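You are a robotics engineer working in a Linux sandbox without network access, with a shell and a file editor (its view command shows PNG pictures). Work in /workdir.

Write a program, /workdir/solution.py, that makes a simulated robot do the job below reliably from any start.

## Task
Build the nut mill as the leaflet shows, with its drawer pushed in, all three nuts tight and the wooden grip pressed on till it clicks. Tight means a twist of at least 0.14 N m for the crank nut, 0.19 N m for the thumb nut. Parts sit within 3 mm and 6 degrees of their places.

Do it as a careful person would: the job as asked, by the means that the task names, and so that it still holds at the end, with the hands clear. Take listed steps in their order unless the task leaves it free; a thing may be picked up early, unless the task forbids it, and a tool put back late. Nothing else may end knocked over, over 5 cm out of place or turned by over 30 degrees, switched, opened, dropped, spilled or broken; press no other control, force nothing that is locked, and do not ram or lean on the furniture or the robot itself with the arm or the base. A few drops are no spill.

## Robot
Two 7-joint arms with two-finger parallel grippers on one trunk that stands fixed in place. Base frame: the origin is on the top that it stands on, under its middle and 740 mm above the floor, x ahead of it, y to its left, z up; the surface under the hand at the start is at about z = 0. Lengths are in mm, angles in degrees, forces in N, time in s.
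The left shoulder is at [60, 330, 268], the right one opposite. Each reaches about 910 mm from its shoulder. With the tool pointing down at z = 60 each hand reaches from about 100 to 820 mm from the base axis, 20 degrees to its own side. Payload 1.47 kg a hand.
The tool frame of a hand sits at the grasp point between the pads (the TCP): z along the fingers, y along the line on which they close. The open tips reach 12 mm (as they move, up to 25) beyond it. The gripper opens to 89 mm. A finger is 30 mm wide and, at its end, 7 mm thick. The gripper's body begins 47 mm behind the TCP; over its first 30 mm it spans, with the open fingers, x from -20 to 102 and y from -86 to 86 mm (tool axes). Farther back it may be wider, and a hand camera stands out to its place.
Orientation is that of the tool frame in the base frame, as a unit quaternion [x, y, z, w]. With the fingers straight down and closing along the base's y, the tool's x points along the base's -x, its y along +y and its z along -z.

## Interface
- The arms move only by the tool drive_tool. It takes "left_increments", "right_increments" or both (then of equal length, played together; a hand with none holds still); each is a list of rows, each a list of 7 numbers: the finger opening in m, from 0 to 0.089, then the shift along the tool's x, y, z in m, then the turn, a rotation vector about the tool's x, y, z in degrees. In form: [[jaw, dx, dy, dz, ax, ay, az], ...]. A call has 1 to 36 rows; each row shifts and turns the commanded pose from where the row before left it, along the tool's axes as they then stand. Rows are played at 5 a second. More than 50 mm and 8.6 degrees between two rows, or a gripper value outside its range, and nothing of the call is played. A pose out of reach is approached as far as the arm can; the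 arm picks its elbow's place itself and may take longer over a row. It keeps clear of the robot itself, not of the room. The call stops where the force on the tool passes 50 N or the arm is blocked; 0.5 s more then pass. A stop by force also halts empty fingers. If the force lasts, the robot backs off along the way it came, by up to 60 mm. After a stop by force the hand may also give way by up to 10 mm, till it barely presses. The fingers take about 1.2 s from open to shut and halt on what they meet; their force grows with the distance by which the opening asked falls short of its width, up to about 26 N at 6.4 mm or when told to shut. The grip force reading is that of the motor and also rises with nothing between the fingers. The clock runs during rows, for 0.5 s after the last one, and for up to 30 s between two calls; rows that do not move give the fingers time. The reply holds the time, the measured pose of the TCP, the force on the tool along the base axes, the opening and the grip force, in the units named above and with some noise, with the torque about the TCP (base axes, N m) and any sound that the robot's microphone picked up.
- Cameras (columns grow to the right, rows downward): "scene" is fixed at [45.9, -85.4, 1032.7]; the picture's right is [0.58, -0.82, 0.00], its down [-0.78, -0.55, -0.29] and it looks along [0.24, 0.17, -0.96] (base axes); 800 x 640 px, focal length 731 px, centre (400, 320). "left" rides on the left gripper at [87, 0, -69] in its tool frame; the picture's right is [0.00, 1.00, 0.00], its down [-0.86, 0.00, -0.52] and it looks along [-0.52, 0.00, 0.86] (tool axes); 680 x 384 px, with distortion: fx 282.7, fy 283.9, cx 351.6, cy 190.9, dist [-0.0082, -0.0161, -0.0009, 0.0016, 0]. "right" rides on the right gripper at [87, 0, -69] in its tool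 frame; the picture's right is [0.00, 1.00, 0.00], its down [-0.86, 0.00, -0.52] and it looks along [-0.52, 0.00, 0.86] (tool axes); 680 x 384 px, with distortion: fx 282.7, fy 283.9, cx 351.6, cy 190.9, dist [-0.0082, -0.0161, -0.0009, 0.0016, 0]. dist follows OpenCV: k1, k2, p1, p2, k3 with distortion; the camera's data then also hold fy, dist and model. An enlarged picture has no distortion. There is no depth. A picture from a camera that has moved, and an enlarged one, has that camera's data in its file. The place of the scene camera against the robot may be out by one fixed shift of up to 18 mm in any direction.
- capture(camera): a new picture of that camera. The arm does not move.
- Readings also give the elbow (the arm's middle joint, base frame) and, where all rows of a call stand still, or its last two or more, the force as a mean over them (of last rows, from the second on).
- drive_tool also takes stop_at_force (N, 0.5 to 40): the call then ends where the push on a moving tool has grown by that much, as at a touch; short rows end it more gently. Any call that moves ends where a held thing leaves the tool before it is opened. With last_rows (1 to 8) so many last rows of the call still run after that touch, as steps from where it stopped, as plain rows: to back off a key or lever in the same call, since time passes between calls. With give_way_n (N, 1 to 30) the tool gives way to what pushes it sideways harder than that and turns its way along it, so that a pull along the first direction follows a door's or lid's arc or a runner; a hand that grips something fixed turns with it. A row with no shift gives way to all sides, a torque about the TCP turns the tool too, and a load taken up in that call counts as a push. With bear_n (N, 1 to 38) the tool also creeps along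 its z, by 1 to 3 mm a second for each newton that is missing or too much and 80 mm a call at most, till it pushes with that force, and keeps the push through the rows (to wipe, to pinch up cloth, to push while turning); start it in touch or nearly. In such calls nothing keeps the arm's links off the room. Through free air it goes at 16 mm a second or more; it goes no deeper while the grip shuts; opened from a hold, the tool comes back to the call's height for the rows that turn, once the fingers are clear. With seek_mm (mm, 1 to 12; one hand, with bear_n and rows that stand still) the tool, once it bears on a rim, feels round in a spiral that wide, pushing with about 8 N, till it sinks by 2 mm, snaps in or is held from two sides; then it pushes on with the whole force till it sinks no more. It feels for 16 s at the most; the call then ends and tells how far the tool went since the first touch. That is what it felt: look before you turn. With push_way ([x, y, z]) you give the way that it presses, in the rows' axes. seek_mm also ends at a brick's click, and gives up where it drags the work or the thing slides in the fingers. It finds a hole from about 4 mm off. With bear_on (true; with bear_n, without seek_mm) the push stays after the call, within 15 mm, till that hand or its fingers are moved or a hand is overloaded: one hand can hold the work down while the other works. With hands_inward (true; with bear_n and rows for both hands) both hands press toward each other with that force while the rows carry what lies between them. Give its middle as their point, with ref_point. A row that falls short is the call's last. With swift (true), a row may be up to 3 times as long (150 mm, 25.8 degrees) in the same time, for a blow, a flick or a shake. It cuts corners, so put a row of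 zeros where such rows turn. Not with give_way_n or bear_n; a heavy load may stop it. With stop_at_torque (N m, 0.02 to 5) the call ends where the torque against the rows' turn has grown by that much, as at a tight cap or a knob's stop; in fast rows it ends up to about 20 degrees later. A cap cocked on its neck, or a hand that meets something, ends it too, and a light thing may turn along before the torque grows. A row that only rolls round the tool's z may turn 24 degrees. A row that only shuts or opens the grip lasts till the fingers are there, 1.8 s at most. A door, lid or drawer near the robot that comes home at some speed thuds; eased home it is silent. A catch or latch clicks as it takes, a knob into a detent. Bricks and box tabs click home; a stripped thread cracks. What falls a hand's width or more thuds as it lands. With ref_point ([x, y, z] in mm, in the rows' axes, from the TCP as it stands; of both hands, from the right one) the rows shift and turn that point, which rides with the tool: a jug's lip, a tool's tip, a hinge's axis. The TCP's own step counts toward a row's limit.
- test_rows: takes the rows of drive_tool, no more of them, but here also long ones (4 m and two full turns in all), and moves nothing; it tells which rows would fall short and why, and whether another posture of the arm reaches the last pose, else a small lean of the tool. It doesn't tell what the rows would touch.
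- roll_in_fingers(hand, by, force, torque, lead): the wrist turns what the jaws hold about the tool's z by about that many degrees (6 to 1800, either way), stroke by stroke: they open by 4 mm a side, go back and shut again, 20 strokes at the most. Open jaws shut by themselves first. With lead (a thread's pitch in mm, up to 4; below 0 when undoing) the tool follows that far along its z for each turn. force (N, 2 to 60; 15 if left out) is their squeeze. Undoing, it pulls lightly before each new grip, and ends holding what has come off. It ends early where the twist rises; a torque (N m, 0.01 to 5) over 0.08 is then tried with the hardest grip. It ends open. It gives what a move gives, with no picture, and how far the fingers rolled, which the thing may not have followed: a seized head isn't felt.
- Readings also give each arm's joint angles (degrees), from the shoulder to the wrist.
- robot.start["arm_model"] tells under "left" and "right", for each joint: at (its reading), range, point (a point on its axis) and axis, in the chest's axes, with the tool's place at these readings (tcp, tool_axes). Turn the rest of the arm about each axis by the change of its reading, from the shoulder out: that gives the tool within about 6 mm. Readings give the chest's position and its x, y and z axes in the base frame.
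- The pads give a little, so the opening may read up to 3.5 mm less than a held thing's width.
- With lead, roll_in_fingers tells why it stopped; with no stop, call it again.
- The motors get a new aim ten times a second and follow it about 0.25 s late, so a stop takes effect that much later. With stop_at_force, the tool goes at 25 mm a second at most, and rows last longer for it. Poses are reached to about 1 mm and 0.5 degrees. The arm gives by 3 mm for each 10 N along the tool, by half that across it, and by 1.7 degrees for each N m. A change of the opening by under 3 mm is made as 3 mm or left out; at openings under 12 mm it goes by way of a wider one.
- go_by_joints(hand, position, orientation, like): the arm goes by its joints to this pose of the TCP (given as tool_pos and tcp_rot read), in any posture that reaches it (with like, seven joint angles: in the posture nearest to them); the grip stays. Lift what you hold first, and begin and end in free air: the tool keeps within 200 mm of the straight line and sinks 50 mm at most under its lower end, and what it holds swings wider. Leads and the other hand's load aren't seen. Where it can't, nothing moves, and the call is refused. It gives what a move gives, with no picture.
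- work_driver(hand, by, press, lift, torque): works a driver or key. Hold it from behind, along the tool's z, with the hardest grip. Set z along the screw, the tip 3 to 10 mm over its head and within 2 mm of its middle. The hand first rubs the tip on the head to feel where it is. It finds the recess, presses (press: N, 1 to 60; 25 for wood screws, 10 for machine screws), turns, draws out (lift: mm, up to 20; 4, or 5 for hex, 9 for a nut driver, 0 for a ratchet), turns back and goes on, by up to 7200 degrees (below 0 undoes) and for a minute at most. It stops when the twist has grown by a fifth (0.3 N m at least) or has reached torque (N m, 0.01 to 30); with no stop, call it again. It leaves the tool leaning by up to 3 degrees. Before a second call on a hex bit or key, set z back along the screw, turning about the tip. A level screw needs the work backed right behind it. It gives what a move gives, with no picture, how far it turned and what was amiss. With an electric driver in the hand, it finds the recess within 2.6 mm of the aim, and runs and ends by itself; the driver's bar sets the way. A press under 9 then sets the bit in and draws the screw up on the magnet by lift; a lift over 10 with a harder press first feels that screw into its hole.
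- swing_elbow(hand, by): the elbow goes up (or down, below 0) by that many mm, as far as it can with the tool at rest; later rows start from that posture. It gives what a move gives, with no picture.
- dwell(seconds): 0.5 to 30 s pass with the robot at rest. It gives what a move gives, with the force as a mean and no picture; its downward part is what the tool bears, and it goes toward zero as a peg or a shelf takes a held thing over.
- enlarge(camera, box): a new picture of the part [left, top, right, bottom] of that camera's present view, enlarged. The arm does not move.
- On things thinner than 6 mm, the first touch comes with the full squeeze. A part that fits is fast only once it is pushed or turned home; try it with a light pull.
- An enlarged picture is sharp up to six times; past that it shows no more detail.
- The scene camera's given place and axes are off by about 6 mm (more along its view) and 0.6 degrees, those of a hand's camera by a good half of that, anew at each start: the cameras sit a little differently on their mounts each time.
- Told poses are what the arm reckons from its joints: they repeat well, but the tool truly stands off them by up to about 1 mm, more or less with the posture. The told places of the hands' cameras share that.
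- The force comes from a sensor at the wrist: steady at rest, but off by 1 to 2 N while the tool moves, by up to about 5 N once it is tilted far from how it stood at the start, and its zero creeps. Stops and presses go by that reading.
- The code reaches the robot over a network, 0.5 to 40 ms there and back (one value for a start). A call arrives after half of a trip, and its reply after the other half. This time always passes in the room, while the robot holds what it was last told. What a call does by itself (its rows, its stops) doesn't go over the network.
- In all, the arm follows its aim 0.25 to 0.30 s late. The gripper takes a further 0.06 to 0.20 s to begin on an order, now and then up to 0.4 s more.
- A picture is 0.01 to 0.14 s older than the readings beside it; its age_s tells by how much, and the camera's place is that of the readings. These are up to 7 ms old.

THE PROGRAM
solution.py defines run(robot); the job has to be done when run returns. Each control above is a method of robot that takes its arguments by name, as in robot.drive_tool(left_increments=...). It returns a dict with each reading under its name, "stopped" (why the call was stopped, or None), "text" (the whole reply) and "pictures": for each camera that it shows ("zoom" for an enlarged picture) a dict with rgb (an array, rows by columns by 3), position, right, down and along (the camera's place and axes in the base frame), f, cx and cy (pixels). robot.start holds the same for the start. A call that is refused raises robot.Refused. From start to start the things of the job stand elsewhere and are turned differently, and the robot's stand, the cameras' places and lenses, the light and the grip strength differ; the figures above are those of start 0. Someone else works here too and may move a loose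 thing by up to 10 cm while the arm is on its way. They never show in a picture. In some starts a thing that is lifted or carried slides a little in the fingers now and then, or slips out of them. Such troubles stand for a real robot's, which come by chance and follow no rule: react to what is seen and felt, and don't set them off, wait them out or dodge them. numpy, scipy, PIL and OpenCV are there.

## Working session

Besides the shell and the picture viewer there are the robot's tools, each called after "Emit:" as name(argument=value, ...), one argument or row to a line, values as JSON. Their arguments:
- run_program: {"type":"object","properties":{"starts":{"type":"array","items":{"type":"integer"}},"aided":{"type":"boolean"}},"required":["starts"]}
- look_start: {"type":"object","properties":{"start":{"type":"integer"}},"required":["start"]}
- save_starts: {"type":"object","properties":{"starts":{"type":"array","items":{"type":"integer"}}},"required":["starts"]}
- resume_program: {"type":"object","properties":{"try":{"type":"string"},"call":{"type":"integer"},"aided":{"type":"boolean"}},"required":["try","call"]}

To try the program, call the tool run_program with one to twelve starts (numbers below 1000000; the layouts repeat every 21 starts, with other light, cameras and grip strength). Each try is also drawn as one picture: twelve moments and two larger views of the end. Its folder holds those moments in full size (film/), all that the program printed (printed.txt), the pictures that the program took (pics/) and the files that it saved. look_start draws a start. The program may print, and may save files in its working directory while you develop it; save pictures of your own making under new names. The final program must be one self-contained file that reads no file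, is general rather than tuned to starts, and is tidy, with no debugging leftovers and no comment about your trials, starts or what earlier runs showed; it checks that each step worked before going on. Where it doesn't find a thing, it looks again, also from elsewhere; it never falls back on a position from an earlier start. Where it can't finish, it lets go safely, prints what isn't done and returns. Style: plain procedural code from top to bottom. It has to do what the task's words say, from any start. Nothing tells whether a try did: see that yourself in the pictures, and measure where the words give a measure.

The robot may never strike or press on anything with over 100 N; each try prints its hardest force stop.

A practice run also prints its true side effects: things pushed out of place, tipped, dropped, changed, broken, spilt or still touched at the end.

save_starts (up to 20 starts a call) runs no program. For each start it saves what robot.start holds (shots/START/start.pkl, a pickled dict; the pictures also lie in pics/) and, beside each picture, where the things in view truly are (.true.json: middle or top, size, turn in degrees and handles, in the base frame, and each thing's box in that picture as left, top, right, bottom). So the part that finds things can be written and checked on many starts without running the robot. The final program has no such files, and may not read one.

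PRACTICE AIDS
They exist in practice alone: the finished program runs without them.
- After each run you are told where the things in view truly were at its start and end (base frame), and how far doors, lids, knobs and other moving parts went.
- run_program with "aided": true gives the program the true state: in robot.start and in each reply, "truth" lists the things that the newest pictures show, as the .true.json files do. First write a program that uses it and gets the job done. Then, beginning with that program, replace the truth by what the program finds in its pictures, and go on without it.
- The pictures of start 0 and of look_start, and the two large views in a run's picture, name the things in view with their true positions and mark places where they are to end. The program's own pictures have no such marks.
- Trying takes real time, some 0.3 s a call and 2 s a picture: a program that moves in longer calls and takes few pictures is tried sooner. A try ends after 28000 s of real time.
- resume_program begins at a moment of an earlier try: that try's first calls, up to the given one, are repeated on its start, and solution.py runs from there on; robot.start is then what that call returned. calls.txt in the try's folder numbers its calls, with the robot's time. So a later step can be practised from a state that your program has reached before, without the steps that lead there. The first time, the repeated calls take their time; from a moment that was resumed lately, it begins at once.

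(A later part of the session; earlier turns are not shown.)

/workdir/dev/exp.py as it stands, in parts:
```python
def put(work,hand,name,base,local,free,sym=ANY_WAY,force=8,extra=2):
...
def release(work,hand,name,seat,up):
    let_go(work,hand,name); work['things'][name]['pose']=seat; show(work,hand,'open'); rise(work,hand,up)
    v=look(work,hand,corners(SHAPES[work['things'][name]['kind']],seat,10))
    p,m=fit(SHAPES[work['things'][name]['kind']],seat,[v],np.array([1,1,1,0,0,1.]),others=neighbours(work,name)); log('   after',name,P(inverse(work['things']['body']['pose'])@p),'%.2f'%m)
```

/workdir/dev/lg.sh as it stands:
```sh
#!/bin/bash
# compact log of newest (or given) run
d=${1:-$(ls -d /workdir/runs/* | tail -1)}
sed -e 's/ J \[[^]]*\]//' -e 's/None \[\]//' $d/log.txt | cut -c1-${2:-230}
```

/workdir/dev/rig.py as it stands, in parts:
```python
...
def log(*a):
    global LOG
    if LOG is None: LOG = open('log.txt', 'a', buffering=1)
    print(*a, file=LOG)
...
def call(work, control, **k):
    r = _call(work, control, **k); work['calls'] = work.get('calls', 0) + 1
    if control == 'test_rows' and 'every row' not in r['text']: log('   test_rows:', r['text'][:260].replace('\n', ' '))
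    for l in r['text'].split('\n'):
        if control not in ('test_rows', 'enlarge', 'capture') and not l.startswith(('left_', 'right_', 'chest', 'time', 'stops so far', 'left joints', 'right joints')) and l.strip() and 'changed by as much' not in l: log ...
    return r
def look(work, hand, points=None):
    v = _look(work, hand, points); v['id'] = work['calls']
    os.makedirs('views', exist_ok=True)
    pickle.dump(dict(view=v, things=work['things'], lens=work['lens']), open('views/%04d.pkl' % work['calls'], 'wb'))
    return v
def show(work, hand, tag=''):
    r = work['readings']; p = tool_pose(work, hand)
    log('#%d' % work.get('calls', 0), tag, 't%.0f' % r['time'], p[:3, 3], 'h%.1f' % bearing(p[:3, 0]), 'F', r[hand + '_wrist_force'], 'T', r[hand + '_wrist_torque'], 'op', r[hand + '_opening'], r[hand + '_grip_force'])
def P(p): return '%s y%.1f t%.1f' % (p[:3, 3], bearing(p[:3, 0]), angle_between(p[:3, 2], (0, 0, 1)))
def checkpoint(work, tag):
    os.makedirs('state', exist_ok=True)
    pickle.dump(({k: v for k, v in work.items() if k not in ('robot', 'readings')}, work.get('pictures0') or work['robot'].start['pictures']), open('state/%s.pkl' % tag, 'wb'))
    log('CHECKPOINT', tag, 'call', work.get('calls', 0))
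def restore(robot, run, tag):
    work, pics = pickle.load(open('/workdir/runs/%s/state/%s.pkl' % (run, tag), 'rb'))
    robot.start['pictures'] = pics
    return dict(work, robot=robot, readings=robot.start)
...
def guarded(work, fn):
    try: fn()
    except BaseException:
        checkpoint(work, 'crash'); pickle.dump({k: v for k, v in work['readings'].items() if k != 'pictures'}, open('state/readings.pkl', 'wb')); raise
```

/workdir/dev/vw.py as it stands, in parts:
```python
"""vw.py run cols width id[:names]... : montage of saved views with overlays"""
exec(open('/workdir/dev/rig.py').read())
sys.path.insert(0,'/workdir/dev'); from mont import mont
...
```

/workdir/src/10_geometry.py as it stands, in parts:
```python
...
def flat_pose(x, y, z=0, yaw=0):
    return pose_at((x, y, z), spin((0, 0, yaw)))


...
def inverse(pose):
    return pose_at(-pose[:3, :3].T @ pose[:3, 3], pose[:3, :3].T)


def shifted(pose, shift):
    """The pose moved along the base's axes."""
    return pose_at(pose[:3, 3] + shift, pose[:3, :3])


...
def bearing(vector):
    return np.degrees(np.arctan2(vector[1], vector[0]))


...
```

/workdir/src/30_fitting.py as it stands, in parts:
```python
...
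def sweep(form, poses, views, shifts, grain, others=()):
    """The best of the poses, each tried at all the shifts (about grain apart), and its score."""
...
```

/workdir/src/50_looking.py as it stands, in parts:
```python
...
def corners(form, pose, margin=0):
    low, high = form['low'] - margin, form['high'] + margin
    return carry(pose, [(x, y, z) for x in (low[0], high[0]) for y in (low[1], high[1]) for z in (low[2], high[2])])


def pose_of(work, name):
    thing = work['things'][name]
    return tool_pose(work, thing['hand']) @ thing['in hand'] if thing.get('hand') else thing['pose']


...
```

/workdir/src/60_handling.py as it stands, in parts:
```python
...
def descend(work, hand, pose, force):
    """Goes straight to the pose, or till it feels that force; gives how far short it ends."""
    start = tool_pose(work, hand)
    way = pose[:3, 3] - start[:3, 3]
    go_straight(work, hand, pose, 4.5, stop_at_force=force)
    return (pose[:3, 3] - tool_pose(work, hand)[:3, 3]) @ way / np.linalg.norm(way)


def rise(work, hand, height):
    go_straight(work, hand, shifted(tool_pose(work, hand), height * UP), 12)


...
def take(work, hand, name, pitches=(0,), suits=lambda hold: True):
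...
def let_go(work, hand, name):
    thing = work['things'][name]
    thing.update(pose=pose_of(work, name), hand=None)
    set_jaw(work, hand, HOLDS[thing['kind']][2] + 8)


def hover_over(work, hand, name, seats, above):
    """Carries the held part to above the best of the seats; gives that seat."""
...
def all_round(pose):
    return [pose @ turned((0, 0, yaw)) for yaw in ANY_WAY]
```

Emit:
resume_program(
  try="016_start10",
  call=186,
)

```text
start 10: the program crashed; ended at 342 s after 102 calls; force stops 0; side effects: none; picture: runs/018_start10/film.png
truly, at the start (base frame, mm): mill body middle [451.0, 245.0, 73.0], turned -82.0 degrees; meal drawer middle [136.0, 474.0, 19.0], turned 9.0 degrees; burr ring middle [453.0, 432.0, 12.0], turned 79.0 degrees; cone shaft middle [428.0, 26.0, 73.0], turned -102.0 degrees; brass hopper middle [326.0, 568.0, 26.0], turned 12.0 degrees; bridge bar middle [384.0, 36.0, 23.0], turned -102.0 degrees; nylon bush middle [166.0, 93.0, 5.0], turned 10.0 degrees; knurled collar middle [261.0, 258.0, 8.0], turned 97.0 degrees; crank arm middle [216.0, 25.0, 16.0], turned 142.0 degrees; long spacer middle [345.0, 222.0, 30.0], turned 20.0 degrees; long spacer middle [314.0, 343.0, 30.0], turned -157.0 degrees; wooden grip middle [224.0, 115.0, 12.0], turned 100.0 degrees; crank nut middle [270.0, 165.0, 9.0], turned 154.0 degrees; thumb nut middle [145.0, 174.0, 9.0], turned 145.0 degrees; thumb nut middle [238.0, 358.0, 9.0], turned 164.0 degrees; parts board middle [387.0, 35.0, 9.0], turned -102.0 degrees
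truly, at the end (base frame, mm): mill body middle [453.0, 246.0, 73.0], turned -82.0 degrees; meal drawer middle [434.0, 242.0, 29.0], turned -82.0 degrees; burr ring middle [453.0, 246.0, 76.0], turned 7.0 degrees; cone shaft middle [452.0, 246.0, 119.0], turned -67.0 degrees; brass hopper middle [452.0, 246.0, 96.0], turned 68.0 degrees; bridge bar middle [453.0, 246.0, 129.0], turned -82.0 degrees; nylon bush middle [166.0, 93.0, 5.0], turned 10.0 degrees; knurled collar middle [261.0, 258.0, 8.0], turned 97.0 degrees; crank arm middle [216.0, 25.0, 16.0], turned 142.0 degrees; long spacer middle [445.0, 303.0, 94.0], turned -82.0 degrees; long spacer middle [461.0, 189.0, 94.0], turned 112.0 degrees; wooden grip middle [224.0, 115.0, 12.0], turned 100.0 degrees; crank nut middle [270.0, 165.0, 9.0], turned 154.0 degrees; thumb nut middle [145.0, 174.0, 9.0], turned 145.0 degrees; thumb nut middle [238.0, 358.0, 9.0], turned 164.0 degrees; leaflet middle [645.0, 264.0, 135.0], turned -89.0 degrees
Traceback (most recent call last):
  File "solution.py", line 14, in run
    assert take(work,L,'thumb nut 1')
           ~~~~^^^^^^^^^^^^^^^^^^^^^^
AssertionError
```

```bash
cd /workdir && dev/lg.sh "" 500 | sed -e 's/ T \[[^]]*\]//' | grep -v -e lifted -e '^   short' | tail -n +14
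```

```text
   measure spacer 2 [313.72 342.96  -0.  ] y-157.0 t0.0 moved [-0.28 -0.04 -0.  ] match 0.63
#237 gripped spacer 2 t288 [313.9 343.2  62.1] h8.3 F [0.0, 0.6, 0.7] op 19.8 27.7
   held spacer 2 d [-0.23  0.07  0.  ] 0.54 free [-0.33  0.07  0.12] [ 0.32 -0.14  0.01] 0.58
   held spacer 2 d [-0.12 -0.    0.  ] 0.64 free [-0.13  0.01  0.04] [-0.03  0.17  0.  ] 0.66
   held spacer 2 d [ 0.21  0.11 -0.  ] 0.48 free [0.14 0.17 0.2 ] [ 0.17 -0.16 -0.  ] 0.52
   measure body [452.92 245.98   0.  ] y-82.5 t0.0 moved [ 0.69 -0.43  0.  ] match 0.20
#249 over t301 [460.2 189.4 213. ] h-82.3 F [0.4, 0.3, 0.4] op 19.8 27.4
#251 down short -1.2 t306 [461.3 189.  126. ] h-82.3 F [-1.1, 0.2, 4.3] op 19.8 27.7
   lateral [0.64 0.16] time 16.26089072227478
#253 open t307 [461.1 189.3 124.4] h-82.8 F [0.1, 0.4, 1.0] op 28.2 0.0
   after spacer 2 [58.29  0.78 63.94] y-165.0 t0.0 0.64
CHECKPOINT spacers call 255
   measure bar [383.48  35.82  18.  ] y-102.0 t0.0 moved [-0.52 -0.18 -0.  ] match 0.67
#270 gripped bar t325 [383.4  36.4  44.1] h-101.8 F [0.4, 0.3, 1.0] op 24.0 27.3
   held bar d [0.26 0.17 0.  ] 0.66 free [0.16 0.15 0.33] [-0.01  0.04  0.12] 0.75
   held bar d [-0.12  0.09 -0.  ] 0.62 free [-0.18  0.05  0.16] [ 0.03 -0.16 -0.1 ] 0.64
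   held bar d [ 0.1  -0.03 -0.  ] 0.61 free [ 0.17  0.03 -0.13] [0.03 0.13 0.11] 0.62
   measure body [451.85 246.36   0.  ] y-82.3 t0.0 moved [-0.38 -0.04  0.  ] match 0.45
#282 over t335 [452.3 246.1 210.3] h-82.3 F [0.5, 0.6, -1.4] op 24.0 28.0
#284 down short -0.4 t338 [452.4 246.4 150.2] h-81.8 F [0.7, 0.1, 1.4] op 24.0 28.2
   lateral [ 0.32 -0.13] time 13.840730428695679
CHECKPOINT bar down call 285
#286 open t340 [452.3 246.2 148.6] h-81.8 F [0.3, 0.4, 1.1] op 31.7 0.0
   after bar [  0.43   0.31 123.96] y0.5 t0.0 0.50
```

```bash
cd /workdir && cat >> dev/exp.py <<'EOF'
def stage(work,hand,name,xy,pitches=(15,30,45)):
    T=work['things']; assert take(work,hand,name,pitches)
    seat=hover_over(work,hand,name,all_round(flat_pose(*xy)),30)
    descend(work,hand,shifted(seat@inverse(T[name]['in hand']),-2*UP),3)
    let_go(work,hand,name); T[name]['pose']=flat_pose(*T[name]['pose'][:2,3],0,bearing(T[name]['pose'][:3,0])); rise(work,hand,40)
EOF
cat > solution.py <<'EOF'
exec(open('/workdir/dev/rig.py').read()); exec(open('/workdir/dev/exp.py').read())
def run(robot):
    work=restore(robot,'018_start10','bar down'); L='left'; T=work['things']
    release(work,L,'bar',T['body']['pose']@flat_pose(0,0,124),70)
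    stage(work,L,'thumb nut 1',(330,300)); stage(work,L,'thumb nut 2',(330,400))
    assert take(work,L,'thumb nut 1')
    checkpoint(work,'nut held')
    short,seat=put(work,L,'thumb nut 1','body',flat_pose(58,0,134),13,force=4)
    checkpoint(work,'nut on')
    r=call(work,'roll_in_fingers',hand=L,by=360,lead=1.25); show(work,L,'rolled'); look(work,L,corners(SHAPES['thumb nut'],pose_of(work,'thumb nut 1'),15))
    log({k:v for k,v in r.items() if not k.startswith(('left_','right_','chest','text'))})
    checkpoint(work,'nut rolled')
EOF
```

```text
(no output)
```

Emit:
resume_program(
  try="018_start10",
  call=285,
)

```text
start 10: the program ran to its end; ended at 456 s after 74 calls; force stops 0; side effects: none; picture: runs/019_start10/film.png
truly, at the start (base frame, mm): mill body middle [451.0, 245.0, 73.0], turned -82.0 degrees; meal drawer middle [136.0, 474.0, 19.0], turned 9.0 degrees; burr ring middle [453.0, 432.0, 12.0], turned 79.0 degrees; cone shaft middle [428.0, 26.0, 73.0], turned -102.0 degrees; brass hopper middle [326.0, 568.0, 26.0], turned 12.0 degrees; bridge bar middle [384.0, 36.0, 23.0], turned -102.0 degrees; nylon bush middle [166.0, 93.0, 5.0], turned 10.0 degrees; knurled collar middle [261.0, 258.0, 8.0], turned 97.0 degrees; crank arm middle [216.0, 25.0, 16.0], turned 142.0 degrees; long spacer middle [345.0, 222.0, 30.0], turned 20.0 degrees; long spacer middle [314.0, 343.0, 30.0], turned -157.0 degrees; wooden grip middle [224.0, 115.0, 12.0], turned 100.0 degrees; crank nut middle [270.0, 165.0, 9.0], turned 154.0 degrees; thumb nut middle [145.0, 174.0, 9.0], turned 145.0 degrees; thumb nut middle [238.0, 358.0, 9.0], turned 164.0 degrees; parts board middle [387.0, 35.0, 9.0], turned -102.0 degrees
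truly, at the end (base frame, mm): mill body middle [453.0, 246.0, 73.0], turned -82.0 degrees; meal drawer middle [434.0, 242.0, 29.0], turned -82.0 degrees; burr ring middle [453.0, 246.0, 76.0], turned 7.0 degrees; cone shaft middle [452.0, 246.0, 119.0], turned -67.0 degrees; brass hopper middle [452.0, 246.0, 96.0], turned 68.0 degrees; bridge bar middle [453.0, 246.0, 129.0], turned -82.0 degrees; nylon bush middle [166.0, 93.0, 5.0], turned 10.0 degrees; knurled collar middle [261.0, 258.0, 8.0], turned 97.0 degrees; crank arm middle [216.0, 25.0, 16.0], turned 142.0 degrees; long spacer middle [445.0, 303.0, 94.0], turned -83.0 degrees; long spacer middle [461.0, 189.0, 94.0], turned 112.0 degrees; wooden grip middle [224.0, 115.0, 12.0], turned 100.0 degrees; crank nut middle [270.0, 165.0, 9.0], turned 154.0 degrees; thumb nut middle [461.0, 188.0, 150.0], turned 4.0 degrees; thumb nut middle [329.0, 400.0, 9.0], turned -90.0 degrees; leaflet middle [645.0, 264.0, 135.0], turned -89.0 degrees
```

```bash
cd /workdir && dev/lg.sh "" 500 | grep -v -e lifted -e '^   short' -e '   held' | tail -n +2
```

```text
   after bar [ -0.33   0.59 124.04] y0.3 t0.0 0.49
   measure thumb nut 1 [145.05 174.39  -0.  ] y145.0 t0.0 moved [ 0.05  0.39 -0.  ] match 0.61
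#300 gripped thumb nut 1 t360 [144.2 173.4  31.8] h55.0 F [0.1, 0.0, 0.6] T [0.0, 0.02, 0.0] op 25.9 27.9
   measure thumb nut 2 [237.66 357.59  -0.  ] y164.0 t0.0 moved [-0.34 -0.41 -0.  ] match 0.58
#319 gripped thumb nut 2 t385 [237.7 358.6  31.6] h-105.9 F [0.2, 0.5, 1.5] T [-0.05, 0.04, 0.01] op 25.9 27.7
   measure thumb nut 1 [330.03 299.87   0.  ] y120.0 t0.0 moved [-0.16 -0.15  0.  ] match 0.66
#342 gripped thumb nut 1 t412 [330.3 300.3  29.1] h29.7 F [0.7, 0.5, 0.6] T [-0.07, 0.08, 0.0] op 25.9 27.8
CHECKPOINT nut held call 345
   measure body [453.76 245.13   0.  ] y-82.5 t0.0 moved [ 1.9  -1.23 -0.  ] match 0.26
#354 over t425 [461.1 187.9 179.4] h-82.7 F [0.3, 0.5, 0.3] T [-0.08, 0.03, 0.0] op 25.9 27.9
#356 down short 9.9 t426 [461.3 187.6 173.2] h-82.7 F [0.1, 0.3, 0.2] T [-0.05, 0.07, 0.01] op 25.9 28.0
   lateral [-0.17  0.45] time 13.38544249534607
CHECKPOINT nut on call 357
   #358 roll_in_fingers: fingers rolled: 360.0
   #358 roll_in_fingers: strokes: 4
#358 rolled t456 [460.4 188.4 172.3] h-81.7 F [0.0, 0.5, 0.6] T [-0.08, 0.0, -0.01] op 39.0 0.1
{'stopped': None, 'time': 455.8, 'fingers rolled': 360.0, 'strokes': 4, 'pictures': {}}
CHECKPOINT nut rolled call 359
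```

```bash
cd /workdir && cat > solution.py <<'EOF'
exec(open('/workdir/dev/rig.py').read()); exec(open('/workdir/dev/exp.py').read())
def run(robot):
    work=restore(robot,'019_start10','nut rolled'); L='left'; T=work['things']; n='thumb nut 1'
    T[n].update(hand=None,pose=flat_pose(460.7,188.4,141))
    def z():
        v=look(work,L,corners(SHAPES['thumb nut'],T[n]['pose'],10))
        p,s=sweep(SHAPES['thumb nut'],[T[n]['pose']],[v],np.outer(np.arange(-6,3,.3),UP),.5)
        p,m=fit(SHAPES['thumb nut'],p,[v],np.array([.1,.1,2,0,0,0])); T[n]['pose'][2,3]=p[2,3]; log('nut',P(p),m)
    z()
    for i in range(6):
        t=time.time(); r=call(work,'roll_in_fingers',hand=L,by=360,lead=2,torque=0.3); show(work,L,'rolled %.0f'%(time.time()-t)); z()
        if r['fingers rolled']<350: break
    log(r['text'])
    checkpoint(work,'nut tight')
EOF
```

```text
(no output)
```

Emit:
resume_program(
  try="019_start10",
  call=359,
)

```text
start 10: the program ran to its end; ended at 664 s after 13 calls; force stops 0; side effects: none; picture: runs/020_start10/film.png
truly, at the start (base frame, mm): mill body middle [451.0, 245.0, 73.0], turned -82.0 degrees; meal drawer middle [136.0, 474.0, 19.0], turned 9.0 degrees; burr ring middle [453.0, 432.0, 12.0], turned 79.0 degrees; cone shaft middle [428.0, 26.0, 73.0], turned -102.0 degrees; brass hopper middle [326.0, 568.0, 26.0], turned 12.0 degrees; bridge bar middle [384.0, 36.0, 23.0], turned -102.0 degrees; nylon bush middle [166.0, 93.0, 5.0], turned 10.0 degrees; knurled collar middle [261.0, 258.0, 8.0], turned 97.0 degrees; crank arm middle [216.0, 25.0, 16.0], turned 142.0 degrees; long spacer middle [345.0, 222.0, 30.0], turned 20.0 degrees; long spacer middle [314.0, 343.0, 30.0], turned -157.0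 degrees; wooden grip middle [224.0, 115.0, 12.0], turned 100.0 degrees; crank nut middle [270.0, 165.0, 9.0], turned 154.0 degrees; thumb nut middle [145.0, 174.0, 9.0], turned 145.0 degrees; thumb nut middle [238.0, 358.0, 9.0], turned 164.0 degrees; parts board middle [387.0, 35.0, 9.0], turned -102.0 degrees
truly, at the end (base frame, mm): mill body middle [453.0, 246.0, 73.0], turned -82.0 degrees; meal drawer middle [434.0, 242.0, 29.0], turned -82.0 degrees; burr ring middle [453.0, 246.0, 76.0], turned 7.0 degrees; cone shaft middle [452.0, 246.0, 119.0], turned -67.0 degrees; brass hopper middle [452.0, 246.0, 96.0], turned 68.0 degrees; bridge bar middle [453.0, 246.0, 129.0], turned -82.0 degrees; nylon bush middle [166.0, 93.0, 5.0], turned 10.0 degrees; knurled collar middle [261.0, 258.0, 8.0], turned 97.0 degrees; crank arm middle [216.0, 25.0, 16.0], turned 142.0 degrees; long spacer middle [445.0, 303.0, 94.0], turned -83.0 degrees; long spacer middle [461.0, 189.0, 94.0], turned 112.0 degrees; wooden grip middle [224.0, 115.0, 12.0], turned 100.0 degrees; crank nut middle [270.0, 165.0, 9.0], turned 154.0 degrees; thumb nut middle [461.0, 188.0, 143.0], turned -128.0 degrees; thumb nut middle [329.0, 400.0, 9.0], turned -90.0 degrees; leaflet middle [645.0, 264.0, 135.0], turned -89.0 degrees
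```

```bash
cd /workdir && dev/lg.sh "" 600 | grep -v -e '^right_' -e '^chest' -e '^left_'
```

```text
nut [460.69 188.4  140.35] y-0.0 t0.0 0.4791410622151112
   #361 roll_in_fingers: fingers rolled: 360.0
   #361 roll_in_fingers: strokes: 4
#361 rolled 31 t485 [460.  188.7 171. ] h-81.7 F [0.1, 0.4, 0.8] T [-0.07, 0.02, 0.0] op 39.0 0.1
nut [460.69 188.4  138.93] y0.0 t0.0 0.37382866759739014
   #363 roll_in_fingers: fingers rolled: 360.0
   #363 roll_in_fingers: strokes: 4
#363 rolled 40 t515 [459.8 188.7 170.4] h-81.1 F [0.3, 0.2, 1.1] T [-0.03, 0.04, 0.0] op 39.0 0.1
nut [460.7  188.4  137.95] y0.0 t0.0 0.3747716585561144
   #365 roll_in_fingers: fingers rolled: 360.0
   #365 roll_in_fingers: strokes: 4
#365 rolled 33 t545 [459.9 187.5 168.6] h-81.7 F [0.1, 0.2, 0.8] T [-0.03, 0.01, 0.0] op 38.7 0.0
nut [460.69 188.4  136.55] y0.0 t0.0 0.421947946240881
   #367 roll_in_fingers: fingers rolled: 360.0
   #367 roll_in_fingers: strokes: 4
#367 rolled 33 t574 [459.5 189.3 166.7] h-81.7 F [0.0, 0.0, 0.9] T [-0.01, 0.0, 0.0] op 39.7 0.0
nut [460.69 188.4  135.3 ] y0.0 t0.0 0.3896087894987631
   #369 roll_in_fingers: fingers rolled: 360.0
   #369 roll_in_fingers: strokes: 4
#369 rolled 36 t604 [459.4 188.2 165.8] h-81.5 F [-0.3, 0.2, 1.0] T [-0.04, -0.04, 0.0] op 38.7 0.1
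nut [460.69 188.4  133.69] y0.0 t0.0 0.4007986450826548
   #371 roll_in_fingers: fingers rolled: 331.0
   #371 roll_in_fingers: strokes: 8
   #371 roll_in_fingers: stopped: the twist at the wrist rose to the torque asked for
#371 rolled 77 t664 [459.5 189.  165.9] h94.0 F [0.2, 0.0, 0.9] T [0.01, 0.03, -0.01] op 38.7 0.1
nut [460.69 188.4  132.87] y0.0 t0.0 0.620390005027418
time: 664.5
fingers rolled: 331.0
strokes: 8
stopped: the twist at the wrist rose to the torque asked for
CHECKPOINT nut tight call 372
```

```bash
cd /workdir
cat > solution.py <<'EOF'
exec(open('/workdir/dev/rig.py').read()); exec(open('/workdir/dev/exp.py').read())
def run(robot):
    work=restore(robot,'020_start10','nut tight'); L='left'; T=work['things']; work['jaw'][L]=39
    T['body']['pose']=flat_pose(452.6,246.2,0,-82.4)
    def go():
        rise(work,L,60)
        for n,z in (('bush',77),('collar',87)):
            if not take(work,L,n): stage(work,L,n,(330,300)); assert take(work,L,n)
            short,seat=put(work,L,n,'shaft',flat_pose(0,0,z),124-z); assert short<3
            release(work,L,n,seat,70)
        checkpoint(work,'collar')
        assert take(work,L,'crank')
        checkpoint(work,'crank held')
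        short,seat=put(work,L,'crank','shaft',flat_pose(0,0,103),21,sym=(0,90,180,270))
        checkpoint(work,'crank down'); assert short<3
        release(work,L,'crank',seat,70)
        assert take(work,L,'crank nut')
        short,seat=put(work,L,'crank nut','shaft',flat_pose(0,0,112),12,force=4)
        checkpoint(work,'crank nut on')
        r=call(work,'roll_in_fingers',hand=L,by=360,lead=1.0); show(work,L,'rolled'); look(work,L)
        checkpoint(work,'crank nut rolled')
    guarded(work,go)
EOF
```

```text
(no output)
```

Emit:
resume_program(
  try="020_start10",
  call=372,
)

```text
start 10: the program ran to its end; ended at 844 s after 140 calls; force stops 0; side effects: none; picture: runs/021_start10/film.png
truly, at the start (base frame, mm): mill body middle [451.0, 245.0, 73.0], turned -82.0 degrees; meal drawer middle [136.0, 474.0, 19.0], turned 9.0 degrees; burr ring middle [453.0, 432.0, 12.0], turned 79.0 degrees; cone shaft middle [428.0, 26.0, 73.0], turned -102.0 degrees; brass hopper middle [326.0, 568.0, 26.0], turned 12.0 degrees; bridge bar middle [384.0, 36.0, 23.0], turned -102.0 degrees; nylon bush middle [166.0, 93.0, 5.0], turned 10.0 degrees; knurled collar middle [261.0, 258.0, 8.0], turned 97.0 degrees; crank arm middle [216.0, 25.0, 16.0], turned 142.0 degrees; long spacer middle [345.0, 222.0, 30.0], turned 20.0 degrees; long spacer middle [314.0, 343.0, 30.0], turned -157.0 degrees; wooden grip middle [224.0, 115.0, 12.0], turned 100.0 degrees; crank nut middle [270.0, 165.0, 9.0], turned 154.0 degrees; thumb nut middle [145.0, 174.0, 9.0], turned 145.0 degrees; thumb nut middle [238.0, 358.0, 9.0], turned 164.0 degrees; parts board middle [387.0, 35.0, 9.0], turned -102.0 degrees
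truly, at the end (base frame, mm): mill body middle [453.0, 246.0, 73.0], turned -82.0 degrees; meal drawer middle [434.0, 242.0, 29.0], turned -82.0 degrees; burr ring middle [453.0, 246.0, 76.0], turned 7.0 degrees; cone shaft middle [453.0, 246.0, 119.0], turned 115.0 degrees; brass hopper middle [452.0, 246.0, 96.0], turned 68.0 degrees; bridge bar middle [453.0, 246.0, 129.0], turned -82.0 degrees; nylon bush middle [452.0, 246.0, 139.0], turned -42.0 degrees; knurled collar middle [452.0, 246.0, 151.0], turned 31.0 degrees; crank arm middle [471.0, 212.0, 171.0], turned -64.0 degrees; long spacer middle [445.0, 303.0, 94.0], turned -83.0 degrees; long spacer middle [461.0, 189.0, 94.0], turned 112.0 degrees; wooden grip middle [224.0, 115.0, 12.0], turned 100.0 degrees; crank nut middle [453.0, 247.0, 185.0], turned 85.0 degrees; thumb nut middle [461.0, 188.0, 143.0], turned -128.0 degrees; thumb nut middle [329.0, 400.0, 9.0], turned -90.0 degrees; leaflet middle [645.0, 264.0, 135.0], turned -89.0 degrees
```

```bash
cd /workdir && dev/lg.sh "" 300 | sed -e 's/ T \[[^]]*\]//' | grep -v -e lifted -e '^   short'
```

```text
   measure bush [166.27  93.32   0.  ] y10.0 t0.0 moved [0.27 0.32 0.  ] match 0.74
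#383 gripped bush t680 [167.   93.   26.8] h-34.9 F [0.4, 0.3, 1.0] op 23.7 28.5
   held bush d [-0.24  0.14 -0.  ] 0.66 free [-0.41  0.12  0.17] [-0.01  0.21  0.  ] 0.68
   held bush d [ 0.07 -0.    0.  ] 0.66 free [-0.04 -0.    0.12] [-0.01  0.16  0.  ] 0.67
   held bush d [ 0.04  0.05 -0.  ] 0.64 free [-0.03  0.06  0.08] [-0.02  0.08  0.  ] 0.64
   measure shaft [452.04 245.59  56.96] y-67.2 t0.2 moved [-1.63 -0.45 -0.  ] match 0.55
#395 over t692 [452.7 245.4 210.2] h-82.1 F [0.2, 0.1, 1.0] op 23.7 28.5
#397 down short -0.4 t696 [453.2 245.8 160.7] h-82.1 F [-0.8, 0.4, 5.3] op 23.7 27.8
   lateral [0.85 0.45] time 14.911367654800415
#399 open t697 [453.1 245.8 160.7] h-82.1 F [0.2, 0.3, 1.1] op 32.6 0.1
   after bush [  0.28   0.02 134.05] y45.2 t0.2 0.53
   measure collar [261.11 258.47  -0.  ] y97.0 t0.0 moved [ 0.11  0.47 -0.  ] match 0.85
#413 gripped collar t718 [260.4 257.8  29.9] h67.0 F [0.0, -0.2, 1.1] op 27.2 28.2
   held collar d [-0.43  0.11 -0.11] 0.75 free [-0.37  0.12 -0.14] [0.02 0.15 0.01] 0.76
   held collar d [-0.01 -0.01 -0.  ] 0.79 free [ 0.02 -0.01 -0.  ] [-0.01  0.14 -0.  ] 0.80
   measure collar [330.82 299.96  -0.  ] y59.8 t0.0 moved [ 0.15 -0.08 -0.  ] match 0.86
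#433 gripped collar t740 [330.7 299.8  28. ] h30.2 F [0.1, 0.1, 1.5] op 27.2 28.1
   held collar d [0.51 0.23 0.  ] 0.92 free [0.24 0.21 0.27] [ 0.06 -0.02 -0.  ] 0.95
   held collar d [ 0.04 -0.02 -0.  ] 0.92 free [-0.14 -0.05  0.15] [ 0.04 -0.05  0.  ] 0.94
   held collar d [-0.03  0.    0.  ] 0.95 free [-0.12  0.    0.06] [ 0.01 -0.1   0.  ] 0.95
   measure shaft [452.45 245.68  56.96] y-67.1 t0.2 moved [ 0.41  0.09 -0.  ] match 0.42
#445 over t750 [452.2 246.4 212. ] h7.9 F [0.2, 0.1, 0.9] op 27.2 27.7
#447 down short -0.4 t753 [453.2 246.3 171.8] h7.9 F [-0.9, 0.5, 4.4] op 27.2 27.7
   lateral [ 0.79 -0.06] time 12.81363582611084
#449 open t754 [452.7 246.3 170.1] h7.9 F [0.3, 0.1, 1.0] op 36.5 0.0
   after collar [  0.25   0.79 143.85] y120.3 t0.2 0.77
CHECKPOINT collar call 451
   measure crank [246.16   1.95  -0.  ] y142.3 t0.0 moved [ 0.61  0.04 -0.  ] match 0.71
#462 gripped crank t770 [224.5  19.2  26.7] h-37.9 F [0.2, 0.1, 1.2] op 19.8 28.2
   held crank d [-0.2   0.28 -0.  ] 0.52 free [-0.29  0.37  0.18] [-0.    0.18  0.23] 0.67
   held crank d [ 0.04 -0.01 -0.  ] 0.65 free [-0.07 -0.01  0.14] [ 0.04  0.01 -0.02] 0.67
CHECKPOINT crank held call 465
   held crank d [-0.05 -0.05  0.  ] 0.68 free [-0.1  -0.07  0.04] [ 0.06 -0.1  -0.12] 0.68
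   measure shaft [452.37 245.72  56.96] y-67.2 t0.2 moved [-0.07  0.04 -0.  ] match 0.47
#474 over t781 [442.9 271.4 211.3] h-66.9 F [0.3, 0.1, -0.2] op 19.8 27.6
#476 down short -0.8 t783 [441.9 271.7 186.3] h-67.0 F [0.1, 0.2, 3.8] op 19.8 27.3
   lateral [-0.13 -0.01] time 13.404924392700195
CHECKPOINT crank down call 477
#478 open t784 [441.5 272.  184.8] h-67.0 F [0.3, 0.4, 1.4] op 28.5 0.1
   after crank [ -0.78  -0.77 160.26] y-164.1 t0.2 0.32
   measure crank nut [270.52 165.04  -0.  ] y154.0 t0.0 moved [ 0.52  0.04 -0.  ] match 0.68
#495 gripped crank nut t803 [270.9 165.6  28.8] h4.4 F [0.6, 0.7, 1.4] op 22.1 27.8
   held crank nut d [-0.19  0.18  0.  ] 0.62 free [-0.28  0.18  0.1 ] [ 0.03  0.09 -0.  ] 0.62
   held crank nut d [0.02 0.02 0.  ] 0.61 free [-0.01  0.01  0.03] [ 0.01  0.   -0.  ] 0.61
   held crank nut d [ 0.04 -0.   -0.  ] 0.54 free [-0.15  0.    0.2 ] [ 0.05  0.16 -0.  ] 0.56
   measure shaft [451.8  246.08  56.96] y-67.2 t0.2 moved [-0.58  0.36  0.  ] match 0.31
#507 over t815 [452.  247.  213.2] h-66.8 F [0.4, 0.5, 1.0] op 22.1 27.8
#509 down short 6.8 t816 [452.7 246.5 204.9] h-67.0 F [1.1, -0.1, 1.3] op 22.1 27.4
   lateral [0.38 0.28] time 12.551066398620605
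CHECKPOINT crank nut on call 510
   #511 roll_in_fingers: fingers rolled: 360.0
   #511 roll_in_fingers: strokes: 4
#511 rolled t844 [453.2 246.9 204.7] h-67.4 F [0.6, 0.4, 1.0] op 33.9 0.2
CHECKPOINT crank nut rolled call 512
```

```bash
cd /workdir; ls; ls src dev runs; wc -l src/* dev/*.py
```

```text
dev
pics
runs
shots
solution.py
src
start0
dev:
__pycache__
aid10.py
ba.py
base0.py
cal10.npy
dims.py
exp.py
l0.png
l1.png
lg.sh
m.png
m2.py
meas.py
mont.py
ov.py
ov0.png
ov1.png
ov2.png
ov3.png
ov4.png
rig.py
vw.py

runs:
002_start1
003_start5
004_start10
005_start10
006_start10
007_start10
008_start10
009_start10
010_start10
011_start10
012_start10
013_start10
014_start10
015_start10
016_start10
017_start10
018_start10
019_start10
020_start10
021_start10

src:
00_head.py
10_geometry.py
20_shapes.py
25_parts.py
30_fitting.py
40_hands.py
45_routes.py
50_looking.py
60_handling.py
    7 src/00_head.py
   64 src/10_geometry.py
  122 src/20_shapes.py
   99 src/25_parts.py
  136 src/30_fitting.py
   92 src/40_hands.py
  153 src/45_routes.py
  123 src/50_looking.py
  144 src/60_handling.py
   13 dev/aid10.py
   34 dev/ba.py
   71 dev/base0.py
   18 dev/dims.py
   20 dev/exp.py
   26 dev/m2.py
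   19 dev/meas.py
   15 dev/mont.py
   21 dev/ov.py
   44 dev/rig.py
   14 dev/vw.py
 1235 total
```

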